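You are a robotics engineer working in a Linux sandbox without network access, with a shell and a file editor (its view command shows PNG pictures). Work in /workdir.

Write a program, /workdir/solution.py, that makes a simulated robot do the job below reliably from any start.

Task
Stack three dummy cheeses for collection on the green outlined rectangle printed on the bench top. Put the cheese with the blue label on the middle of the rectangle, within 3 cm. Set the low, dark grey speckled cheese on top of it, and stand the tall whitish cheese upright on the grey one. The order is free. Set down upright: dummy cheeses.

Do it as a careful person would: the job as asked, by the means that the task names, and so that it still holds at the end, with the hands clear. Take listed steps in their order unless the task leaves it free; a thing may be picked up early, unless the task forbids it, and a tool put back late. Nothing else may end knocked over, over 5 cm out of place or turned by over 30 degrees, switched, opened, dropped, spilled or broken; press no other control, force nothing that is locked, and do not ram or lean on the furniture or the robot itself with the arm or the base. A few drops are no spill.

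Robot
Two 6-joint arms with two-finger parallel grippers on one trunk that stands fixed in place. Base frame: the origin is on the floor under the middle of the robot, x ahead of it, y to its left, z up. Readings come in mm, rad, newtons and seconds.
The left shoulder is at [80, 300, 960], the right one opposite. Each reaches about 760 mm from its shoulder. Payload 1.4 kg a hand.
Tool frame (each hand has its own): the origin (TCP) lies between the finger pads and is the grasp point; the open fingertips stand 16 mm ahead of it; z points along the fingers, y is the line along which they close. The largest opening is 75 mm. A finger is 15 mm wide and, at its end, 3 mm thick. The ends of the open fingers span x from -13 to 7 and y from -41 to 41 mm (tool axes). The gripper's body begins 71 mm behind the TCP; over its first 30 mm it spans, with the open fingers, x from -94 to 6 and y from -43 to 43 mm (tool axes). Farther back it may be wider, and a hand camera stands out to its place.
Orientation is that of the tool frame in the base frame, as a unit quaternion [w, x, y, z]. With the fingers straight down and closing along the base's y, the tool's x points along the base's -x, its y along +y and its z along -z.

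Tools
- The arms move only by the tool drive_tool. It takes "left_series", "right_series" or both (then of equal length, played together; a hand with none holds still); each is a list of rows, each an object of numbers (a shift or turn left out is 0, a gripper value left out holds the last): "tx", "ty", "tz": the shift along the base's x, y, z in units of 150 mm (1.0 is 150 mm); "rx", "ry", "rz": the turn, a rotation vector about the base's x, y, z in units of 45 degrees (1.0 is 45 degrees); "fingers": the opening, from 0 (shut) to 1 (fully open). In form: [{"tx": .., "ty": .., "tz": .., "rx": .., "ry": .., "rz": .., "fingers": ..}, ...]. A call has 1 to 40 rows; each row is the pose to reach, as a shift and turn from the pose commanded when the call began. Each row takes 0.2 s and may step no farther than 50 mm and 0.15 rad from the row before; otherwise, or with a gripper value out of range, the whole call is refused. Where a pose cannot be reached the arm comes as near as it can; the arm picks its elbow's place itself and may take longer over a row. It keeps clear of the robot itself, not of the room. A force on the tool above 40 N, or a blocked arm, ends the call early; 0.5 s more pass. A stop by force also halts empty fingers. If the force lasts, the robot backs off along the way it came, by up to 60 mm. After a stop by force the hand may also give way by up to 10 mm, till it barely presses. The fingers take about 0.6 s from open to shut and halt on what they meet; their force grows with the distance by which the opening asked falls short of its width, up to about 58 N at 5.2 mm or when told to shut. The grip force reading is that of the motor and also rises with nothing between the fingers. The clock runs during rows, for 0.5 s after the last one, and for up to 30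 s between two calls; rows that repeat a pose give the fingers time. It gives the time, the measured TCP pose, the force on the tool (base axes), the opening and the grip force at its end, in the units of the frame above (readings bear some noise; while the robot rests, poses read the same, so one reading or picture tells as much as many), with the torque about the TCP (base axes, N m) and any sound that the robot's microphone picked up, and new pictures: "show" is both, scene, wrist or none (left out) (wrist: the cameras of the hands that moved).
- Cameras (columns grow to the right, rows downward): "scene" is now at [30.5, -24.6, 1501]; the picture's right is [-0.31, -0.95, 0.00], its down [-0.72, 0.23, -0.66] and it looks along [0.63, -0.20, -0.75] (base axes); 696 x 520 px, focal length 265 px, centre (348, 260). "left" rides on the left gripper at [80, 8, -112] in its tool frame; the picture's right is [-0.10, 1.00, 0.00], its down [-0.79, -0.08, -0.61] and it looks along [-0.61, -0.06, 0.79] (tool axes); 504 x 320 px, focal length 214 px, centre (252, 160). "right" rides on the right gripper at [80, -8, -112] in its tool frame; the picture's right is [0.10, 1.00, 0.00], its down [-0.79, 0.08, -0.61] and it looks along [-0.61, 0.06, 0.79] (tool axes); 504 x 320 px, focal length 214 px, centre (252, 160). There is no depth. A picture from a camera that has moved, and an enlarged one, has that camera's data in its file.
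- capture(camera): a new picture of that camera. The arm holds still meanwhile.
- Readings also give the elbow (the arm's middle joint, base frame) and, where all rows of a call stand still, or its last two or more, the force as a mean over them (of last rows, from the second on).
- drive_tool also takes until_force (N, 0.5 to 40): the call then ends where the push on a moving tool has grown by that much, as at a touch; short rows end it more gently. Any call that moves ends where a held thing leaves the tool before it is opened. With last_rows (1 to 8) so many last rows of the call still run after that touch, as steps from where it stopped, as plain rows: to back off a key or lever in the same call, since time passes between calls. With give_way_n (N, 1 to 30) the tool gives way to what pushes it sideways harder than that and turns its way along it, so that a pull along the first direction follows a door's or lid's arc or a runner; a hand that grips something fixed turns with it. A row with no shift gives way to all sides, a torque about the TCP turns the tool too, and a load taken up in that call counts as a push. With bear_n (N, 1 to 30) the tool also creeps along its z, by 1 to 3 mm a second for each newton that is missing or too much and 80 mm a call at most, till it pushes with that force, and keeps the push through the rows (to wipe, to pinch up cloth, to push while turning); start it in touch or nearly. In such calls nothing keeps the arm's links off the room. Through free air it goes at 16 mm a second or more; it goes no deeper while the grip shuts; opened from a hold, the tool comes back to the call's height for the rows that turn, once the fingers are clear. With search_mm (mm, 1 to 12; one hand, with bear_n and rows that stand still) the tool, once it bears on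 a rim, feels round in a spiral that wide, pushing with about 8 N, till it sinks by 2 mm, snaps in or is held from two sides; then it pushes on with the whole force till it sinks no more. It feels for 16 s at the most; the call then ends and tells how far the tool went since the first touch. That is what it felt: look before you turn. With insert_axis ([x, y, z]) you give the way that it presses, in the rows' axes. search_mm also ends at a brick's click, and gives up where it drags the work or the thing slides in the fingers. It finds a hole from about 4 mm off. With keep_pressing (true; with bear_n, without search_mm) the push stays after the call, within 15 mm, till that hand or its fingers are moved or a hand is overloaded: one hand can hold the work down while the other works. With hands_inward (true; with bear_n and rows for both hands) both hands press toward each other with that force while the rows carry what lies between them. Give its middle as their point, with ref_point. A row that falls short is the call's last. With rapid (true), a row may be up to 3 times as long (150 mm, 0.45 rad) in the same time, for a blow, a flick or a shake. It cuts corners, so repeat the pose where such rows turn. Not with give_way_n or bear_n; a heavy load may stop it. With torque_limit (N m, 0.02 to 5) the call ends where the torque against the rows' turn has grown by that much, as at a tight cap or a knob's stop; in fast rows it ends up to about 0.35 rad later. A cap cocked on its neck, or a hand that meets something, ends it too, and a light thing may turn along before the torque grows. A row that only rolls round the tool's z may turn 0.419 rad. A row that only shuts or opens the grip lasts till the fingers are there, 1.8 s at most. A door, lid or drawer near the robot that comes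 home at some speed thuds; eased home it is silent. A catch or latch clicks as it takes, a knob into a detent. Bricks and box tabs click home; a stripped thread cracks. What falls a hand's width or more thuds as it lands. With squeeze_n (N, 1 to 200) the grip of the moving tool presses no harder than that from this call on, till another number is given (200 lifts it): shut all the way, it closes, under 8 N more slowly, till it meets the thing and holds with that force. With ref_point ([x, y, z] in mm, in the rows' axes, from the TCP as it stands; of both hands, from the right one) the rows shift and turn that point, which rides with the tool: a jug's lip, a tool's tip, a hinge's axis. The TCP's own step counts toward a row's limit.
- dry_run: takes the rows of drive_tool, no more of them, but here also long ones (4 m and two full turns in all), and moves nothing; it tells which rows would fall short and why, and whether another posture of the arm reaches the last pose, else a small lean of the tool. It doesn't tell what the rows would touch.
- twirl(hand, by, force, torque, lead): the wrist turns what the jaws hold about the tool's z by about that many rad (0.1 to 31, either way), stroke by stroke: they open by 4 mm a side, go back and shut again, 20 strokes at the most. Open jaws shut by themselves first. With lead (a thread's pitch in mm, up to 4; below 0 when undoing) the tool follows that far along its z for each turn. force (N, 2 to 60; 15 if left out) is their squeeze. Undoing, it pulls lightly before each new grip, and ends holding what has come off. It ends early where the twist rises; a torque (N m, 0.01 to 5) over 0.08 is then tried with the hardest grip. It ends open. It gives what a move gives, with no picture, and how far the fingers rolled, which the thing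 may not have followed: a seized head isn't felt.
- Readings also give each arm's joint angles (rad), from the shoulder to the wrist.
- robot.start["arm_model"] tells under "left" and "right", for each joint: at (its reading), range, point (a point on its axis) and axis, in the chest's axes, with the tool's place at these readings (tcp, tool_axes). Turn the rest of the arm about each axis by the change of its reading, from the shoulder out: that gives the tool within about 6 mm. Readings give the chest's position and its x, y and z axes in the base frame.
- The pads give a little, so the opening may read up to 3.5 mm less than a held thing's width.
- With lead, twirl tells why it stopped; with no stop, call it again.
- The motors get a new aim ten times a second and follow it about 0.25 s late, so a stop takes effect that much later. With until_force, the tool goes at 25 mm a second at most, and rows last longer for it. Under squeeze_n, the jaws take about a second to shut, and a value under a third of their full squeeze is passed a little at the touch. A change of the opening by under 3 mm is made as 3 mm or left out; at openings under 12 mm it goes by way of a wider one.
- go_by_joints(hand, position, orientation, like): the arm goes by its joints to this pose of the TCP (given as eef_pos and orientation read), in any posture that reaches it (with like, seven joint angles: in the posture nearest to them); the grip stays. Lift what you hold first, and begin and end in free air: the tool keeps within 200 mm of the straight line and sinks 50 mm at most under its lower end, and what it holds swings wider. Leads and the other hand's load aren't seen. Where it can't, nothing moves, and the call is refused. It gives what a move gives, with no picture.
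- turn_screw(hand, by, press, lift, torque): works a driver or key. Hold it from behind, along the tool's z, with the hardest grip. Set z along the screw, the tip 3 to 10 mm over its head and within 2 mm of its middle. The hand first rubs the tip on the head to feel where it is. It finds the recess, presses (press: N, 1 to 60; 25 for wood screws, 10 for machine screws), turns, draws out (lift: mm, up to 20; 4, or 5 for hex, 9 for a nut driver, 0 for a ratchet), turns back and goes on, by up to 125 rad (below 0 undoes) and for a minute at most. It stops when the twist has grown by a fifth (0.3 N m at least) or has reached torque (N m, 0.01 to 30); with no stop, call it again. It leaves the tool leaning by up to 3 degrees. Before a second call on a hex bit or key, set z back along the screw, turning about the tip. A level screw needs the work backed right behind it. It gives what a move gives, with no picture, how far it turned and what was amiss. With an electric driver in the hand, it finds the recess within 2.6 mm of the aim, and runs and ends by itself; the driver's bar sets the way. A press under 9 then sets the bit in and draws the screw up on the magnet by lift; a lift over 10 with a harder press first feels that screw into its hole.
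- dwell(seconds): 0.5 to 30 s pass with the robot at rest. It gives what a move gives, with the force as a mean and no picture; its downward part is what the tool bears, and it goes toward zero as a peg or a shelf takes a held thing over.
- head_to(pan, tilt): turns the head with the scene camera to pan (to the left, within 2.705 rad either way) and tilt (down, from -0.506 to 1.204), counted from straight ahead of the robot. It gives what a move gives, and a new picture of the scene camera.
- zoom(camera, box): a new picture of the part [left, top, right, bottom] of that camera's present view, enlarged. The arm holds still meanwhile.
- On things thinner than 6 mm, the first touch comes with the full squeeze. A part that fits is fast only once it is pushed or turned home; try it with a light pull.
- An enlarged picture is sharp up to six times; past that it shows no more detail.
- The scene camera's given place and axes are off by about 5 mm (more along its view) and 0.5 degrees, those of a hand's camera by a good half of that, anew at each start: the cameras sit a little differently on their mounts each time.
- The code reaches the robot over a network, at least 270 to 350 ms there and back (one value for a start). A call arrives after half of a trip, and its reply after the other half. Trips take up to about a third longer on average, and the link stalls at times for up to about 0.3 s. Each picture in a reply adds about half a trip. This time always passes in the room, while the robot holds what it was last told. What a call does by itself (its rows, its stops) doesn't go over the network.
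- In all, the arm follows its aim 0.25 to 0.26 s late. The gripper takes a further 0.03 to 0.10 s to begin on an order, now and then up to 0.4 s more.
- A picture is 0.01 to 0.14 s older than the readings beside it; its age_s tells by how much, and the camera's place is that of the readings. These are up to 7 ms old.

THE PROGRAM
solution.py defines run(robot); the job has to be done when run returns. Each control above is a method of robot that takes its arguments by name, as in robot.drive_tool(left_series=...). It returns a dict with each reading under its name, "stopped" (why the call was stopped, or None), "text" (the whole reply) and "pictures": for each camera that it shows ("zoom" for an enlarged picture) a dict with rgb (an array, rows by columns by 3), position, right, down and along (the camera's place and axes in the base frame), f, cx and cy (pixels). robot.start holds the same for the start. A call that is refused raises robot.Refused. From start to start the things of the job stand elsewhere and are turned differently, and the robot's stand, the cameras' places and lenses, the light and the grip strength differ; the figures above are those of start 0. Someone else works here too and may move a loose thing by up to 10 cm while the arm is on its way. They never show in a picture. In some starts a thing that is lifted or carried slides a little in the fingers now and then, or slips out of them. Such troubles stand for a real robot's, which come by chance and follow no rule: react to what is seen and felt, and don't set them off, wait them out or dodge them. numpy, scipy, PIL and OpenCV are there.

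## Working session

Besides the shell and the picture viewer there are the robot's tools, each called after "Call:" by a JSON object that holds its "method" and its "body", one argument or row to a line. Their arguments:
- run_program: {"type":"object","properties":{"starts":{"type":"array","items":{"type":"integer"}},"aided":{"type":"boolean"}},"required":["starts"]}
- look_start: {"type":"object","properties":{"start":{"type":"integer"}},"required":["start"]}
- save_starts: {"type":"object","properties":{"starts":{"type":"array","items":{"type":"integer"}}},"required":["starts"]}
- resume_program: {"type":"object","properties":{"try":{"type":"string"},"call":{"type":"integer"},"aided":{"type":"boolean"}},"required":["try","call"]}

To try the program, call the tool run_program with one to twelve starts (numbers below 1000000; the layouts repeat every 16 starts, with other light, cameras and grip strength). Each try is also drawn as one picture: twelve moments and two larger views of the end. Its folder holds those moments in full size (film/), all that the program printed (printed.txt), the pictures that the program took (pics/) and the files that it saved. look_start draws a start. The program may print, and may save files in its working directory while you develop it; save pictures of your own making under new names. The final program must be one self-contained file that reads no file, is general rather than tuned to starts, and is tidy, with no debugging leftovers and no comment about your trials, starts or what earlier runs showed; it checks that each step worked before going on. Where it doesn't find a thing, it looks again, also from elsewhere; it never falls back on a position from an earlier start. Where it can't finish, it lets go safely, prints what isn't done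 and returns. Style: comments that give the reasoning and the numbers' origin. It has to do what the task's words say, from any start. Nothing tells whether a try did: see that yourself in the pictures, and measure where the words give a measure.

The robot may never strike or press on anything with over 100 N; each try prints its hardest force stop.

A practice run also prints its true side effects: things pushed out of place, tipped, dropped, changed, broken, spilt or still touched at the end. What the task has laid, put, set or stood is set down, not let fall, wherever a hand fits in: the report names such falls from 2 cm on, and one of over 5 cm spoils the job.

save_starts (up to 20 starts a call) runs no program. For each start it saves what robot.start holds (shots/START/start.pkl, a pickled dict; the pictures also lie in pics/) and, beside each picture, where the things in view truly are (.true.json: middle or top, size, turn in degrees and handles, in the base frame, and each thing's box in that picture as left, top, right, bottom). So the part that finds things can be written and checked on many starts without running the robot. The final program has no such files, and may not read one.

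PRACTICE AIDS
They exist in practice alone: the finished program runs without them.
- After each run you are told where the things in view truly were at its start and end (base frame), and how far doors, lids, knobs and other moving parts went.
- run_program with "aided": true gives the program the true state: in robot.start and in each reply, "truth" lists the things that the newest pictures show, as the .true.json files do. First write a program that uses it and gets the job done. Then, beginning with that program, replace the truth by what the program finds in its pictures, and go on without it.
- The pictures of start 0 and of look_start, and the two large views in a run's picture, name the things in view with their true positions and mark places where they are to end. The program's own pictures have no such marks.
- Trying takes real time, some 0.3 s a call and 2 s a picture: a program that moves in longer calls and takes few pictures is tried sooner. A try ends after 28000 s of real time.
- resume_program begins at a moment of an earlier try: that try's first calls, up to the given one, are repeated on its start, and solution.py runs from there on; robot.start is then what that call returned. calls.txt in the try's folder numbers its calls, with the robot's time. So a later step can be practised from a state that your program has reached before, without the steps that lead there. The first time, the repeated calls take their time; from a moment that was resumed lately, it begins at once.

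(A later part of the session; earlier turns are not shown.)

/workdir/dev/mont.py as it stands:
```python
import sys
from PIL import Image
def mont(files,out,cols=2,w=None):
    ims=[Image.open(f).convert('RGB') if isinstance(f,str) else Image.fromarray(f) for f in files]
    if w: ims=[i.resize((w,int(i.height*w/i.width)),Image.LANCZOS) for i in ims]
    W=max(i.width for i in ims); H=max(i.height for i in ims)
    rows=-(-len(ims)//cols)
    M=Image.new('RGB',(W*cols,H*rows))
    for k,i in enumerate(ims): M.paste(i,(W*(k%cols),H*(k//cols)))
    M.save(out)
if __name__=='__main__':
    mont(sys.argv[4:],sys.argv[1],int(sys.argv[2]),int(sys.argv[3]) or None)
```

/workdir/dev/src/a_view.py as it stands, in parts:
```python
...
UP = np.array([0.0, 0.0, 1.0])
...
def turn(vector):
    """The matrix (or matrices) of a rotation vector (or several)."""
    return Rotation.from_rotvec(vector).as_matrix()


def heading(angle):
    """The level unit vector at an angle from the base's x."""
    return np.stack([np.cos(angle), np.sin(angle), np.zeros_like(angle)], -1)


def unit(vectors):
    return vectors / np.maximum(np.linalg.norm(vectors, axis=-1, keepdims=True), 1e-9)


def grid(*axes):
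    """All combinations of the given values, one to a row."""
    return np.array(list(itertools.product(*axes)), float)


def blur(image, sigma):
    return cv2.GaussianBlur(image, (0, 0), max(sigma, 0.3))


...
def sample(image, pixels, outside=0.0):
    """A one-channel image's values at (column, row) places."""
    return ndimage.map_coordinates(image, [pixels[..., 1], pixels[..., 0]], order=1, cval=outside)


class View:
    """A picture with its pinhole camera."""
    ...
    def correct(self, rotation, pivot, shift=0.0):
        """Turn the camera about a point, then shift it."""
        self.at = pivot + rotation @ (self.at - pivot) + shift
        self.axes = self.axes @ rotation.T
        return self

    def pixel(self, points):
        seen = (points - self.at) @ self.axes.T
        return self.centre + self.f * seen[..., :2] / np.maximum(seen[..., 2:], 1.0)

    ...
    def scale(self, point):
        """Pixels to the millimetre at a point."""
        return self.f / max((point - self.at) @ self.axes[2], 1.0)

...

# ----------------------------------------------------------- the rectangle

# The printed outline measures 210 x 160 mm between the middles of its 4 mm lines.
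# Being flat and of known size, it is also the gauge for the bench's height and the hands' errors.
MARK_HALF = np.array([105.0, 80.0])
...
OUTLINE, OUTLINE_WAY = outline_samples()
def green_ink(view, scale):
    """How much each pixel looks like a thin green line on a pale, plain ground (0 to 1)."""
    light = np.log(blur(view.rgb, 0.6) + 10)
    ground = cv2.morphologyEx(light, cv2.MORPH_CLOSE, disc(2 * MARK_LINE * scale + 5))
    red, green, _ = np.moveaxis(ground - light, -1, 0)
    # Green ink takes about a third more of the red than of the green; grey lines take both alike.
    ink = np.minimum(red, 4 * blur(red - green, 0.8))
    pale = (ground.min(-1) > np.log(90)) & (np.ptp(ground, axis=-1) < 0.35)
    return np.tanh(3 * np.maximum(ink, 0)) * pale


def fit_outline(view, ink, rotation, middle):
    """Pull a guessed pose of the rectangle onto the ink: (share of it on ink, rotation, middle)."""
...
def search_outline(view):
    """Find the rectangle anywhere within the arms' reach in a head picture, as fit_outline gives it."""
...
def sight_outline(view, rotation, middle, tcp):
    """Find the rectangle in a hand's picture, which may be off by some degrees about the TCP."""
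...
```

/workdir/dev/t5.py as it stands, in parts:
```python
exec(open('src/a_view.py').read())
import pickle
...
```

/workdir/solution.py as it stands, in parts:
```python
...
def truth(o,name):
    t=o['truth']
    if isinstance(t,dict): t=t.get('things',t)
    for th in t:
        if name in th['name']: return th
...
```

```bash
cd /workdir/dev; python3 - <<'E'
s=open('src/a_view.py').read()
s=s.replace("""    # Green ink takes about a third more of the red than of the green; grey lines take both alike.
    ink = np.minimum(red, 4 * blur(red - green, 0.8))
""","""    # Green ink takes up to a third less of the green than of the red; grey lines take both alike.
    # The cameras smear colour more than brightness, so colour only gates the line.
    ink = red * np.clip(8 * blur(red - green, 1.5) / (blur(red, 1.5) + 0.02), 0, 1)
""").replace("np.tanh(3 * np.maximum(ink, 0))","np.tanh(3 * ink)")
open('src/a_view.py','w').write(s)
E
cat > src/c_hand.py <<'E'

# ------------------------------------------------------------------- hands
# A pose is [x, y, z, azimuth, lean]: the fingers close along a level line and point toward the
# azimuth, leaning up from straight down. Straight down, the arms would not reach the cheeses.

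def attitude(poses):
    """The tool's axes, as columns, at a pose (or several)."""
    return turn(poses[..., 3:4] * UP) @ turn((np.pi - poses[..., 4:5]) * [0, 1, 0])


def shifted(poses, by):
    moved = np.array(poses, float)
    moved[..., :3] += by
    return moved


def backed_off(poses, distance):
    """A pose drawn back along the fingers."""
    return shifted(poses, -distance * attitude(poses)[..., 2])


# The edge of an open finger as its camera sees it, up the inside, over the tip and down the
# outside (tool axes; traced from hand pictures).
FINGER_EDGE = np.array([(-33.5, 38.5, -20), (-19.5, 37.8, -3), (-5.5, 37.5, 13), (6, 37.8, 16), (6.5, 39.7, 16),
                        (7.5, 42.5, -2), (7.5, 46.4, -17.6), (7.5, 53, -32), (7.5, 59.8, -49)])


def finger_offset(view):
    """How far the dark fingers seem from their true place in a view given in tool axes."""
    legs = np.diff(FINGER_EDGE, axis=0)
    points = (FINGER_EDGE[:-1] + np.linspace(0.1, 0.9, 4)[:, None, None] * legs).reshape(-1, 3)
    ways = np.tile(unit(legs), (4, 1))
    points, ways = np.r_[points, points * [1, -1, 1]], np.r_[ways, ways * [-1, 1, -1]]
    out = 1.2 * unit(view.pixel(points + ways) - view.pixel(points))[:, ::-1] * [1, -1]
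    light = np.log(blur(view.rgb.max(-1), 0.7) + 20)
    best = np.zeros(3)
    for steps in (np.arange(-10, 11), np.arange(-1, 1.1, 0.25)):
        offsets = best + grid(steps, steps, steps)
        pixels = view.pixel(points + offsets[:, None])
        best = offsets[np.tanh(2 * (sample(light, pixels + out) - sample(light, pixels - out))).sum(1).argmax()]
    return best


class Trouble(Exception):
    """A step did not work."""


class Hand:
    """One arm, driven in the frame in which the head camera sees the bench."""

    def __init__(self, robot, side):
        self.robot, self.side = robot, side
        self.foot = np.array([*robot.start["arm_model"][side]["point"][0][:2], 0.0])
        self.shoulder_z = robot.start["chest position"][2]
        self.reply = robot.start
        # What calibration finds: the true tool is the read one turned by twist (tool axes) and
        # moved by drift (base axes); the true camera is the given one moved by mount (tool axes).
        self.twist, self.drift, self.mount = np.eye(3), np.zeros(3), np.zeros(3)
        self.calibrated = False
        # Rows count from the commanded pose, which the soft joints trail by some millimetres.
        self.aim = self.read()
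        self.trim = np.zeros(3)

    def read(self):
        w, x, y, z = self.reply[self.side + "_orientation"]
        return np.array(self.reply[self.side + "_eef_pos"], float), Rotation.from_quat([x, y, z, w]).as_matrix()

    def opening(self):
        return self.reply[self.side + "_opening"]

    def tcp(self):
        return self.read()[0] + self.drift

    def axes(self):
        return self.read()[1] @ self.twist

    def pose(self):
        _, across, along = self.axes().T
        azimuth = np.arctan2(-across[0], across[1])
        return np.r_[self.tcp(), azimuth, np.arctan2(along @ heading(azimuth), -along[2])]

    def bearing(self, point):
        return np.arctan2(point[1] - self.foot[1], point[0] - self.foot[0])

    def reach_left(self, poses):
        """Millimetres to spare at each pose, before the arm is straight or a wrist joint at its end.

        From robot.start["arm_model"]: the TCP lies at (43.2, 0, 166.5) from where the last two axes
        cross, that point 74 mm from the wrist's pitch axis, the shoulder 20 mm out from the foot;
        upper arm and forearm are 264 and 252.2 mm long, the forearm cranked by 0.24 rad.
        """
        tool = attitude(poses) @ self.twist.T
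        cross = poses[..., :3] - self.drift - tool @ [43.2, 0, 166.5] - self.foot - self.shoulder_z * UP
        out = unit(cross * [1, 1, 0])
        side = np.cross(UP, out)
        swing = (tool[..., 2] * side).sum(-1)
        link = unit(tool[..., 2] - swing[..., None] * side)
        hinge = np.cross(side, link)
        roll = np.arctan2((hinge * tool[..., 1]).sum(-1), (hinge * tool[..., 0]).sum(-1))
        wrist = cross - 74 * link - 20 * out
        stretch = np.linalg.norm(wrist, axis=-1)
        forearm = (np.arctan2((wrist * out).sum(-1), wrist[..., 2]) + 0.24
                   + np.arccos(np.clip((stretch ** 2 + 252.2 ** 2 - 264 ** 2) / (2 * 252.2 * stretch), -1, 1)))
        pitch = np.pi - np.arctan2((link * out).sum(-1), -link[..., 2]) - forearm
        joints = np.min([1.536 - np.abs(pitch), 1.2 - np.abs(np.arcsin(swing)), 2.059 - np.abs(roll)], 0)
        return np.minimum(516 - stretch, 150 * joints)

    def drive(self, rows, **options):
        self.reply = self.robot.drive_tool(**{self.side + "_series": rows}, **options)
        return self.reply["stopped"]

    def follow(self, path, step=40.0, **options):
        """Go through poses by straight legs, at most step mm a row. Tells why it stopped early, if so."""
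        path = np.atleast_2d(path)
        place, axes = self.aim
        aims = []
        for goal, goal_axes in zip(path[:, :3] - self.drift + self.trim, attitude(path) @ self.twist.T):
            rotation = Rotation.from_matrix(goal_axes @ axes.T).as_rotvec()
            count = int(max(np.linalg.norm(goal - place) / step, np.linalg.norm(rotation) / 0.13)) + 1
            aims += [(place + part * (goal - place), turn(part * rotation) @ axes)
                     for part in np.arange(1, count + 1) / count]
            place, axes = goal, goal_axes
        for first in range(0, len(aims), 40):
            chunk = aims[first:first + 40]
            rows = [np.r_[(place - self.aim[0]) / 150,
                          Rotation.from_matrix(axes @ self.aim[1].T).as_rotvec(degrees=True) / 45]
                    for place, axes in chunk]
            stopped = self.drive([dict(zip(("tx", "ty", "tz", "rx", "ry", "rz"), row.tolist())) for row in rows],
                                 **options)
            if stopped:
                self.aim, self.trim = self.read(), np.zeros(3)
                return stopped
            self.aim = chunk[-1]
        return None

    def move(self, path, step=40.0):
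        """Go through free air, and make sure of having got there."""
        stopped = self.follow(path, step)
        miss = np.linalg.norm(self.tcp() - np.atleast_2d(path)[-1, :3])
        if stopped or miss > 20:
            raise Trouble(f"the {self.side} hand ended {miss:.0f} mm from its goal ({stopped or 'no stop'})")

    def settle(self, pose, step=40.0):
        """Go to a pose and trim away what friction leaves: 1.2 mm along the jaws' line, else 2.5 mm."""
        self.move(pose, step)
        for _ in range(4):
            miss = pose[:3] - self.tcp()
            if np.all(np.abs(miss @ turn(pose[3] * UP)) < [2.5, 1.2, 2.5]):
                break
            self.trim = np.clip(self.trim + 0.8 * miss, -12, 12)
            self.move(pose, step)

    def fingers(self, opening, **options):
        self.drive([{"fingers": opening}], **options)

    def view(self, picture):
        """A picture of this hand's camera, with the camera put where it truly is."""
        place, axes = self.read()
        view = View(picture)
        view.at = view.at + axes @ self.mount
        return view.correct(axes @ self.twist @ axes.T, place, self.drift)

    def look(self):
        return self.view(self.robot.capture(camera=self.side)["pictures"][self.side])

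    def look_at(self, whole, points):
        return self.view(zoom(self.robot, self.side, whole, points))

    def calibrate(self, mark_axes, mark):
        """With the rectangle in sight: fix the camera by the fingers, then the hand by the rectangle."""
        self.twist, self.drift, self.mount = np.eye(3), np.zeros(3), np.zeros(3)
        place, axes = self.read()
        picture = self.robot.capture(camera=self.side)["pictures"][self.side]
        self.mount = -finger_offset(View(picture).correct(axes.T, place, -place))
        close = self.look_at(self.view(picture), mark + 1.3 * OUTLINE @ mark_axes.T)
        share, seen_axes, seen = sight_outline(close, mark_axes, mark, place)
        error = mark_axes @ seen_axes.T
        drift = mark + error @ (place - seen) - place
        # Three sides at least, and errors within twice what the arms are said to have.
        if share > 0.62 and np.linalg.norm(drift) < 35 and Rotation.from_matrix(error).magnitude() < np.radians(12):
            self.twist, self.drift, self.calibrated = axes.T @ error @ axes, drift, True
        return self.calibrated

E
cat >> src/a_view.py <<'E'
E
python3 - <<'E'
s=open('/workdir/dev/src/a_view.py').read()
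s=s.replace('''

# ----------------------------------------------------------- the rectangle
''','''

def zoom(robot, camera, whole, points):
    """An enlarged picture of the part of a camera's whole view that holds some points."""
    size = np.array(whole.rgb.shape[1::-1], float)
    pixels = np.clip(whole.pixel(points), 0, size)
    # Keep the picture's shape; past six times it shows no more.
    box = size * np.clip((np.ptp(pixels, axis=0) / size).max(), 1 / 6, 1)
    corner = np.clip((pixels.min(0) + pixels.max(0) - box) / 2, 0, size - box)
    return robot.zoom(camera=camera, box=np.rint(np.r_[corner, corner + box]).astype(int).tolist())["pictures"]["zoom"]


# ----------------------------------------------------------- the rectangle
''')
open('/workdir/dev/src/a_view.py','w').write(s)
E
cat > src/d_plan.py <<'E'

# ---------------------------------------------------------------- planning

def hand_balls():
    """The open hand as balls (x, y, z, radius; tool axes), from the robot's description.

    The camera is a 24 mm cube behind its lens, on a stalk. When the hand leans it hangs
    underneath, 136 mm behind the TCP, and is what limits the lean near the bench.
    """
    def chain(first, last, count):
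        return np.linspace(first, last, count)

    half = np.r_[chain((3, 40, 12, 4), (0, 44, -20, 7), 5), chain((-2, 47, -35, 10), (-6, 51, -69, 13), 3),
                 chain((-10, 40, 8, 4), (-80, 51, -69, 13), 6), chain((-10, 15, -86, 18), (-10, 45, -86, 18), 2),
                 [(87, 8, -121, 17)]]
    middle = np.r_[chain((70, 0, -121, 13), (0, 0, -121, 13), 5), chain((-43, 0, -110, 38), (-43, 0, -190, 38), 3)]
    return np.r_[half, half * [1, -1, 1, 1], middle]


HAND_BALLS = hand_balls()
CAMERA_BALL = HAND_BALLS[HAND_BALLS[:, 0].argmax()]
LEANS = np.radians(np.arange(34, 62, 2))
SWINGS = np.radians(np.arange(-50, 51, 10))  # of the fingers, off the line from the arm's foot
SPARE_REACH = 8.0    # room for the trims and for what the hand camera corrects
LOOK_BACK = 100.0    # from this far back along the fingers the hand camera sees a cheese whole
CARRY_GAP = 14.0     # under a carried cheese: enough for the arm's sag, and harmless if it slips


def balls_at(poses):
    return poses[..., None, :3] + HAND_BALLS[:, :3] @ np.swapaxes(attitude(poses), -1, -2)


def hand_room(poses, others):
    """The least gap, at each pose, between the hand and some cheeses."""
    balls = balls_at(poses)
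    room = np.full(poses.shape[:-1], np.inf)
    for other in others:
        beside = np.linalg.norm(balls[..., :2] - other.middle[:2], axis=-1) - other.spread
        above = balls[..., 2] - other.top
        room = np.minimum(room, (np.hypot(np.maximum(beside, 0), np.maximum(above, 0)) - HAND_BALLS[:, 3]).min(-1))
    return room


def camera_room(poses, bench):
    return poses[..., 2] + attitude(poses)[..., 2, :] @ CAMERA_BALL[:3] - CAMERA_BALL[3] - bench


def route(start, goal, others, bench, load=None):
    """A straight way between two poses, raised wherever the hand or its load passes near a cheese.

    load is the held cheese's (spread, depth under the TCP). A load stays low for as long as it can.
    """
    count = int(max(np.linalg.norm((goal - start)[:3]) / 25, np.abs(goal - start)[3:].max() / 0.1)) + 2
    path = np.linspace(start, goal, count)
    balls = balls_at(path)
    depths = path[:, None, 2] - balls[..., 2] + HAND_BALLS[:, 3]
    lowest = np.full(count, bench + load[1] + CARRY_GAP) if load else path[:, 2].copy()
    for other in others:
        # 35 mm to the side covers one step of the path and the corner that the trailing arm cuts.
        near = np.linalg.norm(balls[..., :2] - other.middle[:2], axis=-1) < other.spread + HAND_BALLS[:, 3] + 35
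        lowest = np.maximum(lowest, np.where(near, other.top + depths + CARRY_GAP, 0).max(1))
        if load:
            near = np.linalg.norm(path[:, :2] - other.middle[:2], axis=-1) < other.spread + load[0] + 35
            lowest = np.maximum(lowest, near * (other.top + load[1] + CARRY_GAP))
    path[:, 2] = lowest
    path[[0, -1], 2] = np.maximum(lowest[[0, -1]], [start[2], goal[2]])
    return np.vstack([path, goal])


def pose_cost(hand, poses, others, bench):
    """How awkward it is to come down along the fingers to each pose and rise from it; inf if it can't be."""
    stations = [poses, shifted(poses, CARRY_GAP * UP), backed_off(poses, 40), backed_off(poses, LOOK_BACK)]
    reach = np.min([hand.reach_left(station) for station in stations], 0)
    room = np.min([hand_room(station, others) for station in stations], 0)
    under = camera_room(poses, bench)
    cost = np.maximum(22 - reach, 0) + 2 * np.maximum(22 - room, 0) + 1.5 * np.maximum(28 - under, 0)
    return np.where((reach > SPARE_REACH) & (room > 3) & (under > 11), cost, np.inf)


def plan_move(hand, cheese, goal, others, bench):
    """The best (cost, hand, pick pose, place pose) to bring a cheese's middle to a goal; None if there is none.

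    The lean is the same at both ends, so that the cheese stays level; it may turn about the upright.
    """
    rise = (cheese.kind.grip - cheese.half_height) * UP
    options = []
    for lean in LEANS:
        ends = []
        for point in (cheese.middle + rise, goal + rise):
            poses = np.array([[*point, hand.bearing(point) + swing, lean] for swing in SWINGS])
            costs = pose_cost(hand, poses, others, bench) + 15 * np.abs(SWINGS)
            ends.append((costs.min(), poses[costs.argmin()]))
        (pick_cost, pick), (place_cost, place) = ends
        if np.isfinite(pick_cost + place_cost):
            way = route(pick, place, others, bench, (cheese.spread, cheese.kind.grip))
            if hand.reach_left(way).min() > SPARE_REACH / 2:
                options.append((pick_cost + place_cost, hand, pick, place))
    return min(options, key=lambda option: option[0], default=None)

E
cat > src/x_aided.py <<'E'
import pickle, collections
Kind=collections.namedtuple('Kind','name radius height grip')
KINDS=[Kind('blue',30,36,22),Kind('grey',31,34,22),Kind('tall',26,58,35)]
class Cheese:
    def __init__(s,kind,middle): s.kind=kind; s.middle=np.array(middle,float); s.spread=kind.radius; s.half_height=kind.height/2
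    @property
    def top(s): return s.middle[2]+s.half_height
def cube(p,r): return p+grid(*[(-r,r)]*3)
class Spy:
    def __init__(s,r): s.r=r; s.start=r.start; s.Refused=r.Refused; s.truth={}; s.note(r.start)
    def note(s,o):
        t=o.get('truth') or []
        if isinstance(t,dict): t=t.get('things',[])
        for th in t: s.truth[th['name']]=th
    def __getattr__(s,n):
        def f(**k):
            o=getattr(s.r,n)(**k); s.note(o)
            if o.get('stopped'): print('STOP',o['stopped'])
            return o
        return f
    def T(s,n): return [t for k,t in s.truth.items() if n in k][0]
def run(robot):
    robot=Spy(robot); log=[]
    try: job(robot,log)
    except Trouble as e: print('trouble',e)
    pickle.dump(log,open('log.pkl','wb'))
def job(robot,log):
    out=open('notes.txt','w')
    def note(*a): print(*a,file=out,flush=True)
    whole=View(robot.head_to(pan=0,tilt=.82)['pictures']['scene'])
    v=View(zoom(robot,'scene',whole,grid((350,780),(-330,330),(930,))))
    sh,R,m=search_outline(v); note('mark',sh,m)
    v2=View(zoom(robot,'scene',whole,m+1.2*OUTLINE@R.T))
    sh,R,m=fit_outline(v2,green_ink(v2,v2.scale(m)),R,m)
    g=robot.T('green'); note('mark',sh,m-g['top'],np.degrees(R[:2,2]))
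    A=turn(np.arctan2(R[1,0],R[0,0])*UP); lev=A@R.T; whole.correct(lev,m); v.correct(lev,m); bench=m[2]
    dy=(np.arctan2(R[1,0],R[0,0])-np.radians(g['yaw'])+np.pi/2)%np.pi-np.pi/2
    def true(k): return m+turn(dy*UP)@(np.array(robot.T(k.name)['centre'])-g['top'])
    def rec(tag,view,k=None,h=None):
        d=dict(view.__dict__); d['rgb']=view.rgb.astype(np.uint8)
        log.append(dict(tag=tag,view=d,kind=k and k.name,true={q.name:true(q) for q in KINDS},tilt={q.name:robot.T(q.name)['tilt'] for q in KINDS},mark=(A,m),hand=h and (h.side,h.tcp(),h.axes(),h.opening())))
        if h and k: note(' ',tag,k.name,'rel',((true(k)-h.tcp())@turn(h.pose()[3]*UP)).round(1),'tilt',robot.T(k.name)['tilt'],'open',h.opening(),h.reply[h.side+'_ft_force'],'trim',h.trim.round(1))
    def head(P): return View(zoom(robot,'scene',whole,P)).correct(lev,m)
    rec('wide',v)
    rec('group',head(np.vstack([cube(true(k),45) for k in KINDS])))
    hands=[Hand(robot,'right'),Hand(robot,'left')]
    def park(h): return np.r_[h.foot+[400,0,bench+170],0,np.radians(45)]
    for h in hands:
        p=h.pose(); p[2]=bench+60; h.move([p,park(h)])
        az=h.bearing(m); p=np.r_[m-170*heading(az)+175*UP,az,np.radians(33)]
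        while h.reach_left(p)<10: p[:3]-=5*heading(az)+2*UP; p[4]+=.008
        h.move(p); ok=h.calibrate(A,m)
        note(h.side,ok,p.round(2),'twist',Rotation.from_matrix(h.twist).as_rotvec(degrees=True).round(1),'drift',h.drift.round(1),'mount',h.mount)
        h.move(park(h))
    def transfer(k,h,pick,place,others):
        note(k.name,h.side,pick.round(2),place.round(2))
        def snap(tag,P): rec(tag,h.look_at(h.look(),P),k,h)
        h.trim[:]=0
        h.move(route(h.pose(),backed_off(pick,LOOK_BACK),others,bench)); snap('pre',cube(true(k),45))
        new=true(k)+(k.grip-k.height/2)*UP
        if np.linalg.norm(new-pick[:3])>15: note('MOVED',new-pick[:3]); print('moved',k.name); h.move(route(h.pose(),park(h),others,bench)); return
        pick[:3]=new
        h.settle(backed_off(pick,45)); snap('near',cube(true(k),40))
        new=true(k)+(k.grip-k.height/2)*UP
        if np.linalg.norm(new-pick[:3])>5: note('MOVED late',new-pick[:3]); print('moved late',k.name); h.move(route(backed_off(pick,LOOK_BACK),park(h),others,bench)); return
        h.settle(pick,12); h.fingers(0,squeeze_n=20); rec('grip',h.look(),k,h)
        h.move(shifted(pick,CARRY_GAP*UP)); rec('lift',h.look(),k,h)
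        over=shifted(place,CARRY_GAP*UP)
        h.move(route(h.pose(),over,others,bench,(k.radius,k.grip))); h.settle(over); snap('over',cube(place[:3]-20*UP,45))
        off=true(k)+(k.grip-k.height/2)*UP-h.tcp(); place=shifted(place,-off); h.settle(shifted(place,CARRY_GAP*UP))
        st=h.follow(shifted(place,-8*UP),5); note('  down',(h.tcp()-place[:3]).round(1),st); rec('down',h.look(),k,h)
        h.trim[2]=0; p=place.copy(); p[2]=h.tcp()[2]; h.follow(p); h.fingers(1); rec('open',h.look(),k,h)
        h.move(backed_off(p,LOOK_BACK),15); snap('after',cube(place[:3]-20*UP,50))
        note('  result',(true(k)-m).round(1))
        h.move(route(h.pose(),park(h),[Cheese(q,true(q)) for q in KINDS],bench))
        rec('group',head(np.vstack([cube(true(k),45) for k in KINDS])))
    z=bench
    for i,k in enumerate(KINDS):
        for attempt in range(4):
            goal=np.r_[(true(KINDS[i-1]) if i else m)[:2],z+k.height/2]
            c=Cheese(k,true(k)); others=[Cheese(q,true(q)) for q in KINDS if q is not k]
            if np.linalg.norm(c.middle-goal)<15: break
            plans=[p for p in (plan_move(h,c,goal,others,bench) for h in hands) if p]
            if not plans:
                best=None
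                for xy in grid(np.arange(-50,51,25),np.arange(100,200,25)):
                    s=np.r_[m[:2]+xy,c.middle[2]]
                    p1=plan_move(hands[1],c,s,others,bench); p2=p1 and plan_move(hands[0],Cheese(k,s),goal,others,bench)
                    if p2 and min(np.linalg.norm((o.middle-s)[:2]) for o in others)>80 and (not best or p1[0]+p2[0]<best[0]): best=(p1[0]+p2[0],*p1[1:])
                if not best: raise Trouble('no plan')
                plans=[best]; note('relay')
            cost,h,pick,place=min(plans,key=lambda p:p[0]); note('cost',cost)
            transfer(k,h,pick,place,others)
        z+=k.height
E
cat src/a_view.py src/c_hand.py src/d_plan.py src/x_aided.py > ../solution.py
```

```text
(no output)
```

Call:
{"method": "run_program", "body": {
  "starts": [0,7],
  "aided": true
}}

```text
start 0: the program ran to its end; ended at 132 s after 104 calls; force stops 0; side effects: none; picture: runs/005_start0/film.png
truly, at the start (base frame, mm): blue-labelled dummy cheese middle [538.0, 8.0, 948.0], turned -4.0 degrees; green pick-up mark top [515.0, -115.0, 930.0], turned -90.0 degrees; ash grey dummy cheese middle [443.0, 36.0, 947.0], turned -85.0 degrees; tall white dummy cheese middle [500.0, 140.0, 959.0], turned -90.0 degrees; top right drawer middle [579.0, 55.0, 798.0], slid to 0.0 (shut 0.0, open 380.0); reject tray middle [750.0, -100.0, 955.0], turned -90.0 degrees; undersized dummy cheese middle [750.0, -60.0, 947.0], turned -90.0 degrees; second right drawer middle [579.0, 55.0, 649.0], slid to 0.0 (shut 0.0, open 380.0)
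truly, at the end (base frame, mm): blue-labelled dummy cheese middle [519.0, -113.0, 948.0], turned -5.0 degrees; green pick-up mark top [515.0, -115.0, 930.0], turned -90.0 degrees; ash grey dummy cheese middle [523.0, -111.0, 983.0], turned -104.0 degrees; tall white dummy cheese middle [528.0, -109.0, 1029.0], turned -112.0 degrees; round dummy cheese middle [760.0, 185.0, 954.0], turned -90.0 degrees; pass tray middle [750.0, 140.0, 955.0], turned -90.0 degrees; reject tray middle [750.0, -100.0, 955.0], turned -90.0 degrees; top right drawer middle [579.0, 55.0, 798.0], slid to 0.0 (shut 0.0, open 380.0); undersized dummy cheese middle [750.0, -60.0, 947.0], turned -90.0 degrees; flat orange dummy cheese middle [850.0, 300.0, 944.0], turned -90.0 degrees; wire rack middle [785.0, 520.0, 936.0], turned -89.0 degrees
truly, parts that move: top right drawer slides from 0 (shut) to 380 (open) mm: 0 at the start, 0 to 0 on the way, 0 at the end; second right drawer slides from 0 (shut) to 380 (open) mm: 0 at the start, 0 to 0 on the way, 0 at the end

start 7: the program ran to its end; ended at 22 s after 14 calls; force stops 0; side effects: none; picture: runs/005_start7/film.png
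truly, at the start (base frame, mm): blue-labelled dummy cheese middle [621.0, 34.0, 948.0], turned 35.0 degrees; green pick-up mark top [615.0, -115.0, 930.0], turned -90.0 degrees; ash grey dummy cheese middle [531.0, 32.0, 947.0], turned -171.0 degrees; tall white dummy cheese middle [594.0, 161.0, 959.0], turned 71.0 degrees; top right drawer middle [679.0, 55.0, 798.0], slid to 0.0 (shut 0.0, open 380.0); second right drawer middle [679.0, 55.0, 649.0], slid to 0.0 (shut 0.0, open 380.0)
truly, at the end (base frame, mm): blue-labelled dummy cheese middle [621.0, 34.0, 948.0], turned 35.0 degrees; green pick-up mark top [615.0, -115.0, 930.0], turned -90.0 degrees; ash grey dummy cheese middle [531.0, 32.0, 947.0], turned -171.0 degrees; tall white dummy cheese middle [594.0, 161.0, 959.0], turned 71.0 degrees; round dummy cheese middle [860.0, 185.0, 954.0], turned -90.0 degrees; top right drawer middle [679.0, 55.0, 798.0], slid to 0.0 (shut 0.0, open 380.0)
truly, parts that move: top right drawer slides from 0 (shut) to 380 (open) mm: 0 at the start, 0 to 0 on the way, 0 at the end; second right drawer slides from 0 (shut) to 380 (open) mm: 0 at the start, 0 to 0 on the way, 0 at the end
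trouble no plan
```

```bash
cd /workdir; cat runs/005_start0/notes.txt runs/005_start7/notes.txt; cd dev; cat > show.py <<'E'
import pickle,sys
from mont import mont
L=pickle.load(open(sys.argv[1]+'/log.pkl','rb'))
tags=sys.argv[2].split(',')
mont([l['view']['rgb'][::-1,::-1] if l['hand'] else l['view']['rgb'] for l in L if l['tag'] in tags],'../pics/a.png',int(sys.argv[3]),int(sys.argv[4]))
E
python3 show.py ../runs/005_start0 pre,near,lift,over 4 380
```

```text
mark 0.8854166666666666 [ 523.1283341  -109.91629484  928.8554898 ]
mark 0.875 [ 8.28270594  5.00477786 -1.24450216] [0.11590955 0.05907082]
right True [ 3.66000e+02 -1.74500e+02  1.10376e+03  3.90000e-01  5.80000e-01] twist [0.2 0.4 2.2] drift [ 4.7  3.9 -0.8] mount [ 1.75  2.   -3.75]
left True [ 3.95980e+02  2.67000e+00  1.10376e+03 -7.20000e-01  5.80000e-01] twist [-3.5  0.6  5.4] drift [8.9 5.5 0.7] mount [-0.   1.5  2. ]
cost 2.6179938779914944
blue right [5.4554e+02 1.3140e+01 9.5076e+02 4.0000e-01 6.6000e-01] [ 5.2328e+02 -1.1000e+02  9.5076e+02  3.9000e-01  6.6000e-01]
  pre blue rel [ 63.2   0.4 -85.5] tilt 0 open 75.0 [-2.0, -1.3, -1.9] trim [0. 0. 0.]
  near blue rel [ 26.5   0.9 -41.6] tilt 0 open 75.0 [-10.9, -6.6, -5.1] trim [ 4.3  0.  -0.3]
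  grip blue rel [-4.4 -0.4 -7.4] tilt 0 open 56.7 [5.0, 3.5, 2.8] trim [ 4.3  0.  -0.3]
  lift blue rel [-4.   0.6 -6.5] tilt 1 open 56.7 [-12.2, -8.1, -5.3] trim [ 4.3  0.  -0.3]
  over blue rel [-3.5 -1.5 -5.9] tilt 2 open 56.7 [-3.3, -1.9, -4.5] trim [ 3.5  2.7 12. ]
  down [ 3.5  2.  -0.6] None
  down blue rel [-3.  -1.6 -5.3] tilt 0 open 56.7 [3.4, 0.5, 3.5] trim [1.5 1.8 1.8]
  open blue rel [-2.7 -1.8 -5.6] tilt 0 open 74.8 [-0.8, -0.7, -1.6] trim [1.5 1.8 0. ]
  after blue rel [ 59.1  -1.8 -78.9] tilt 0 open 74.8 [5.5, 1.6, 0.6] trim [1.5 1.8 0. ]
  result [ 4.  2. 18.]
cost 21.207941536679346
grey right [4.5037e+02 4.0570e+01 9.5076e+02 7.2000e-01 7.7000e-01] [ 5.2727e+02 -1.0797e+02  9.8676e+02  3.9000e-01  7.7000e-01]
  pre grey rel [ 74.2   2.1 -75.4] tilt 0 open 74.8 [-2.6, -2.2, -1.1] trim [0. 0. 0.]
  near grey rel [ 31.    1.1 -37. ] tilt 0 open 74.8 [-5.1, -5.7, -2.6] trim [ 2.7  3.3 -0.2]
  grip grey rel [-3.  -2.3 -7.3] tilt 0 open 59.6 [-1.1, -1.0, 1.1] trim [ 2.7  3.3 -0.2]
  lift grey rel [-1.4 -2.6 -6.4] tilt 1 open 59.6 [-7.5, -6.7, -3.5] trim [ 2.7  3.3 -0.2]
  over grey rel [-0.3  0.5 -5.6] tilt 2 open 59.6 [-1.8, -0.3, -2.5] trim [ 3.   0.3 11.7]
  down [2.5 0.9 0.2] None
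  down grey rel [ 0.2  0.4 -5.8] tilt 1 open 59.6 [7.7, 3.5, 3.4] trim [ 3.   0.3 11.7]
  open grey rel [ 1.3  0.6 -2.9] tilt 0 open 74.6 [6.5, 2.2, 2.0] trim [3.  0.3 0. ]
  after grey rel [ 66.7   1.1 -75.6] tilt 0 open 74.6 [3.6, 0.5, 1.7] trim [3.  0.3 0. ]
  result [ 8.  4. 53.]
cost 0.0
tall right [5.0675e+02 1.4491e+02 9.6376e+02 7.8000e-01 8.7000e-01] [ 5.31260e+02 -1.05950e+02  1.03376e+03  3.90000e-01  8.70000e-01]
  pre tall rel [ 79.5   2.  -71.3] tilt 0 open 74.6 [-6.5, -7.6, -5.0] trim [0. 0. 0.]
  near tall rel [ 33.7   0.3 -36.2] tilt 0 open 74.6 [-7.4, -7.2, -2.2] trim [ 2.1  3.4 -0.7]
  grip tall rel [-0.7 -2.3 -1.9] tilt 0 open 50.3 [-7.2, -6.5, -0.1] trim [ 0.3  2.1 -4.1]
  lift tall rel [-0.7 -1.8 -1.1] tilt 1 open 50.3 [-8.5, -8.6, -4.9] trim [ 0.3  2.1 -4.1]
  over tall rel [1.5 1.3 2. ] tilt 2 open 50.3 [-2.4, -1.2, -3.3] trim [3.8 0.5 8.5]
  down [ 5.1  2.3 -0.2] None
  down tall rel [1.3 1.1 2.2] tilt 1 open 50.3 [5.5, 2.4, 3.1] trim [3.8 0.5 8.5]
  open tall rel [2.4 1.1 4. ] tilt 0 open 75.0 [3.1, 1.6, 1.6] trim [3.8 0.5 0. ]
  after tall rel [ 76.5   2.  -60.8] tilt 0 open 75.0 [0.9, 0.5, 0.0] trim [3.8 0.5 0. ]
  result [13.   6.1 99. ]
mark 1.0 [ 625.06768387 -114.17331061  920.75803603]
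mark 1.0 [10.26231968  0.76479783 -9.4461329 ] [0.2609728  0.07344225]
right True [ 4.63760e+02 -1.67310e+02  1.09555e+03  3.20000e-01  5.80000e-01] twist [ 1.8  1.6 -0.5] drift [  8.7  -2.  -11.4] mount [ 4.5  1.5 -2. ]
left True [ 4.59910e+02  6.94000e+00  1.08155e+03 -6.30000e-01  6.30000e-01] twist [ 0.9 -3.6 -1. ] drift [-0.6 -6.2  6. ] mount [ 1.5  1.  10. ]
```

View /workdir/pics/a.png

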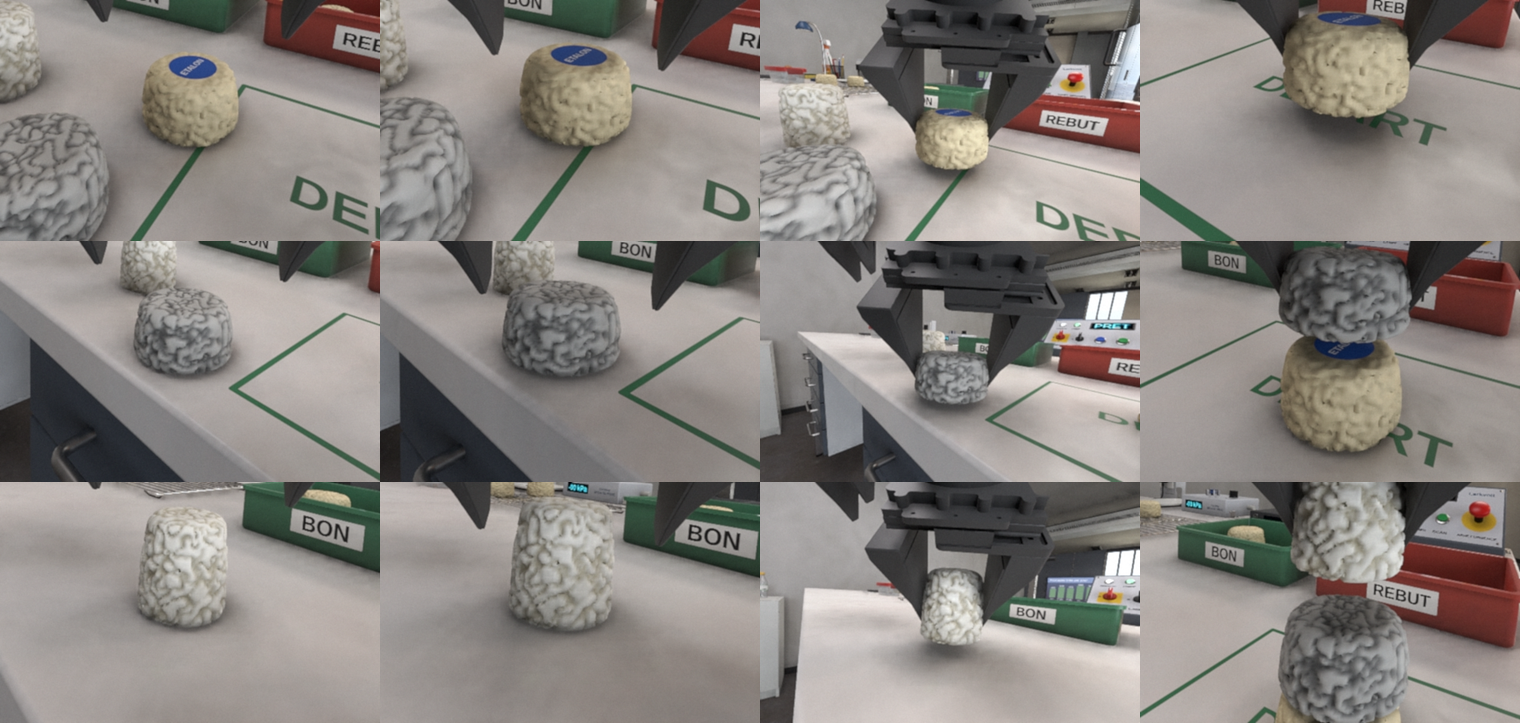

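```bash
cd /workdir/dev; python3 - <<'E'
s=open('src/d_plan.py').read()
s=s[:s.index('def plan_move')]+'''def grip_costs(hand, kind, middles, others, bench):
    """For a cheese at each of some places, and for each lean: the best pose of the hand, and its cost."""
    poses = np.zeros((len(middles), len(LEANS), len(SWINGS), 5))
    poses[..., :3] = (middles + (kind.grip - kind.height / 2) * UP)[:, None, None]
    poses[..., 3] = hand.bearing(middles.T)[:, None, None] + SWINGS
    poses[..., 4] = LEANS[:, None]
    costs = pose_cost(hand, poses.reshape(-1, 5), others, bench).reshape(poses.shape[:3]) + 15 * np.abs(SWINGS)
    return costs.min(2), np.take_along_axis(poses, costs.argmin(2)[..., None, None], 2)[:, :, 0]


def plan_move(hands, cheese, goals, spots, others, bench):
    """The next (hand, pick pose, place pose, arrives) that brings a cheese to one of some goals, or None.

    The lean is the same at both ends of a move, so that the cheese stays level. Where no hand can
    do both ends well with one lean, the cheese goes by way of a free spot on the bench.
    """
    kind = cheese.kind
    middles = np.vstack([cheese.middle, goals, spots])
    ends = [grip_costs(hand, kind, middles, others, bench) for hand in hands]
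    costs = np.array([cost for cost, _ in ends])
    onward = (costs + costs[:, 1:1 + len(goals)].min(1, keepdims=True)).min((0, 2)) + DETOUR_COST
    onward[0], onward[1:1 + len(goals)] = np.inf, 0
    total = costs[:, :1] + costs + (onward + 0.02 * np.linalg.norm(middles - cheese.middle, axis=1))[:, None]
    for best in np.argsort(total, axis=None)[:np.isfinite(total).sum()]:
        which, target, lean = np.unravel_index(best, total.shape)
        pick, place = ends[which][1][[0, target], lean]
        way = route(pick, shifted(place, HOVER * UP), others, bench, (cheese.spread, kind.grip))
        if hands[which].reach_left(way).min() > SPARE_REACH / 2:
            return hands[which], pick, place, target <= len(goals)
    return None

'''
s=s.replace("CARRY_GAP = 14.0 ","DETOUR_COST = 30.0   # a second move is worth about this many millimetres of missing room\nHOVER = 20.0\nCARRY_GAP = 16.0 ")
s=s.replace("[(87, 8, -121, 17)]","[(85, 8, -118, 15)]").replace("(under > 11)","(under > 9)").replace("28 - under","24 - under")
open('src/d_plan.py','w').write(s)
s=open('src/c_hand.py').read()
a=s.index('def finger_offset'); b=s.index('class Trouble')
s=s[:a]+'''def finger_offset(views):
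    """How far the dark, open fingers seem from their true place, in views given in tool axes."""
    legs = np.diff(FINGER_EDGE, axis=0)
    points = (FINGER_EDGE[:-1] + np.linspace(0.1, 0.9, 4)[:, None, None] * legs).reshape(-1, 3)
    ways = np.tile(unit(legs), (4, 1))
    points, ways = np.r_[points, points * [1, -1, 1]], np.r_[ways, ways * [-1, 1, -1]]

    def contrast(view, offsets):
        out = 1.2 * unit(view.pixel(points + ways) - view.pixel(points))[:, ::-1] * [1, -1]
        light = np.log(blur(view.rgb.max(-1), 0.7) + 20)
        pixels = view.pixel(points + offsets[:, None])
        return np.tanh(2 * (sample(light, pixels + out) - sample(light, pixels - out))).sum(1)

    best = np.zeros(3)
    for steps in (np.arange(-11, 12), np.arange(-1, 1.1, 0.25)):
        offsets = best + grid(steps, steps, steps)
        best = offsets[sum(contrast(view, offsets) for view in views).argmax()]
    return best


'''+s[b:]
s=s.replace('''    def calibrate(self, mark_axes, mark):
        """With the rectangle in sight: fix the camera by the fingers, then the hand by the rectangle."""
        self.twist, self.drift, self.mount = np.eye(3), np.zeros(3), np.zeros(3)
        place, axes = self.read()
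        picture = self.robot.capture(camera=self.side)["pictures"][self.side]
        self.mount = -finger_offset(View(picture).correct(axes.T, place, -place))
        close = self.look_at(self.view(picture), mark + 1.3 * OUTLINE @ mark_axes.T)
''','''    def calibrate(self, mark_axes, mark):
        """With the rectangle in sight: fix the camera by the fingers, then the hand by the rectangle."""
        self.twist, self.drift = np.eye(3), np.zeros(3)
        self.note_fingers()
        self.mount = -finger_offset(self.finger_views)
        place, axes = self.read()
        close = self.look(mark + 1.3 * OUTLINE @ mark_axes.T)
''')
a=s.index('    def view(self'); b=s.index('    def calibrate')
s=s[:a]+'''    def note_fingers(self):
        """Keep a picture of the open fingers; several, with different backgrounds, show their whole edge."""
        place, axes = self.read()
        picture = self.robot.capture(camera=self.side)["pictures"][self.side]
        self.finger_views.append(View(picture).correct(axes.T, place, -place))

    def look(self, points):
        """An enlarged picture of some points by this hand's camera, with the camera put where it truly is."""
        place, axes = self.read()
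        in_tool = (points - self.tcp()) @ self.axes() - self.mount
        view = View(zoom(self.robot, self.side, self.finger_views[-1], in_tool))
        view.at = view.at + axes @ self.mount
        return view.correct(axes @ self.twist @ axes.T, place, self.drift)

'''+s[b:]
s=s.replace("        self.calibrated = False\n","        self.calibrated, self.finger_views = False, []\n")
open('src/c_hand.py','w').write(s)
s=open('src/x_aided.py').read()
s=s.replace("p=h.pose(); p[2]=bench+60; h.move([p,park(h)])","p=h.pose(); p[2]=bench+60; h.move(p); h.note_fingers(); h.move(park(h)); h.note_fingers()")
s=s.replace("        h.move(park(h))\n","        log.append(dict(tag='fingers',hand=None,side=h.side,views=[dict(v.__dict__,rgb=v.rgb.astype(np.uint8)) for v in h.finger_views]))\n        h.move(park(h))\n")
s=s.replace("rec(tag,h.look_at(h.look(),P),k,h)","rec(tag,h.look(P),k,h)")
s=s.replace("rec('grip',h.look(),k,h)","pass").replace("rec('lift',h.look(),k,h)","snap('lift',cube(h.tcp()-5*UP,38))").replace("; rec('down',h.look(),k,h)","").replace("; rec('open',h.look(),k,h)","")
s=s.replace("over=shifted(place,CARRY_GAP*UP)","over=shifted(place,HOVER*UP)").replace("h.settle(over); snap('over',cube(place[:3]-20*UP,45))","h.move(shifted(place,14*UP),5); snap('over',np.vstack([cube(h.tcp()-5*UP,34),cube(place[:3]-(k.grip+10)*UP,34)]))")
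s=s.replace("place=shifted(place,-off); h.settle(shifted(place,CARRY_GAP*UP))","""place=shifted(place,-off)
        if np.linalg.norm(off)>20 or h.opening()<40: print('LOST',k.name,off,h.opening()); raise Trouble('lost')
        for g_ in (9,4):
            h.move(shifted(place,g_*UP),5); miss=place[:3]+g_*UP-h.tcp(); note('  stage',g_,miss.round(1)); h.trim[:2]+=miss[:2]""")
a=s.index("            plans=[p for p"); b=s.index("            transfer(k,h")
s=s[:a]+'''            B=turn(np.radians(g['yaw']+90)*UP)
            spots=np.array([p for p in m+grid(np.arange(-60,101,20),np.arange(-60,300,20),[k.height/2])@B.T if min(np.linalg.norm((o.middle-p)[:2]) for o in others)>90])
            plan=plan_move(hands,c,goal[None],spots,others,bench)
            if not plan: raise Trouble('no plan')
            h,pick,place,arr=plan; note('direct',arr)
'''+s[b:]
s=s.replace("import pickle, collections","import pickle, collections\nnp.set_printoptions(suppress=True)")
s=s.replace("    except Trouble as e: print('trouble',e)","    except Trouble as e: print('trouble',e); robot.dwell(seconds=2)")
open('src/x_aided.py','w').write(s)
E
cat src/a_view.py src/c_hand.py src/d_plan.py src/x_aided.py > ../solution.py
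```

```text
(no output)
```

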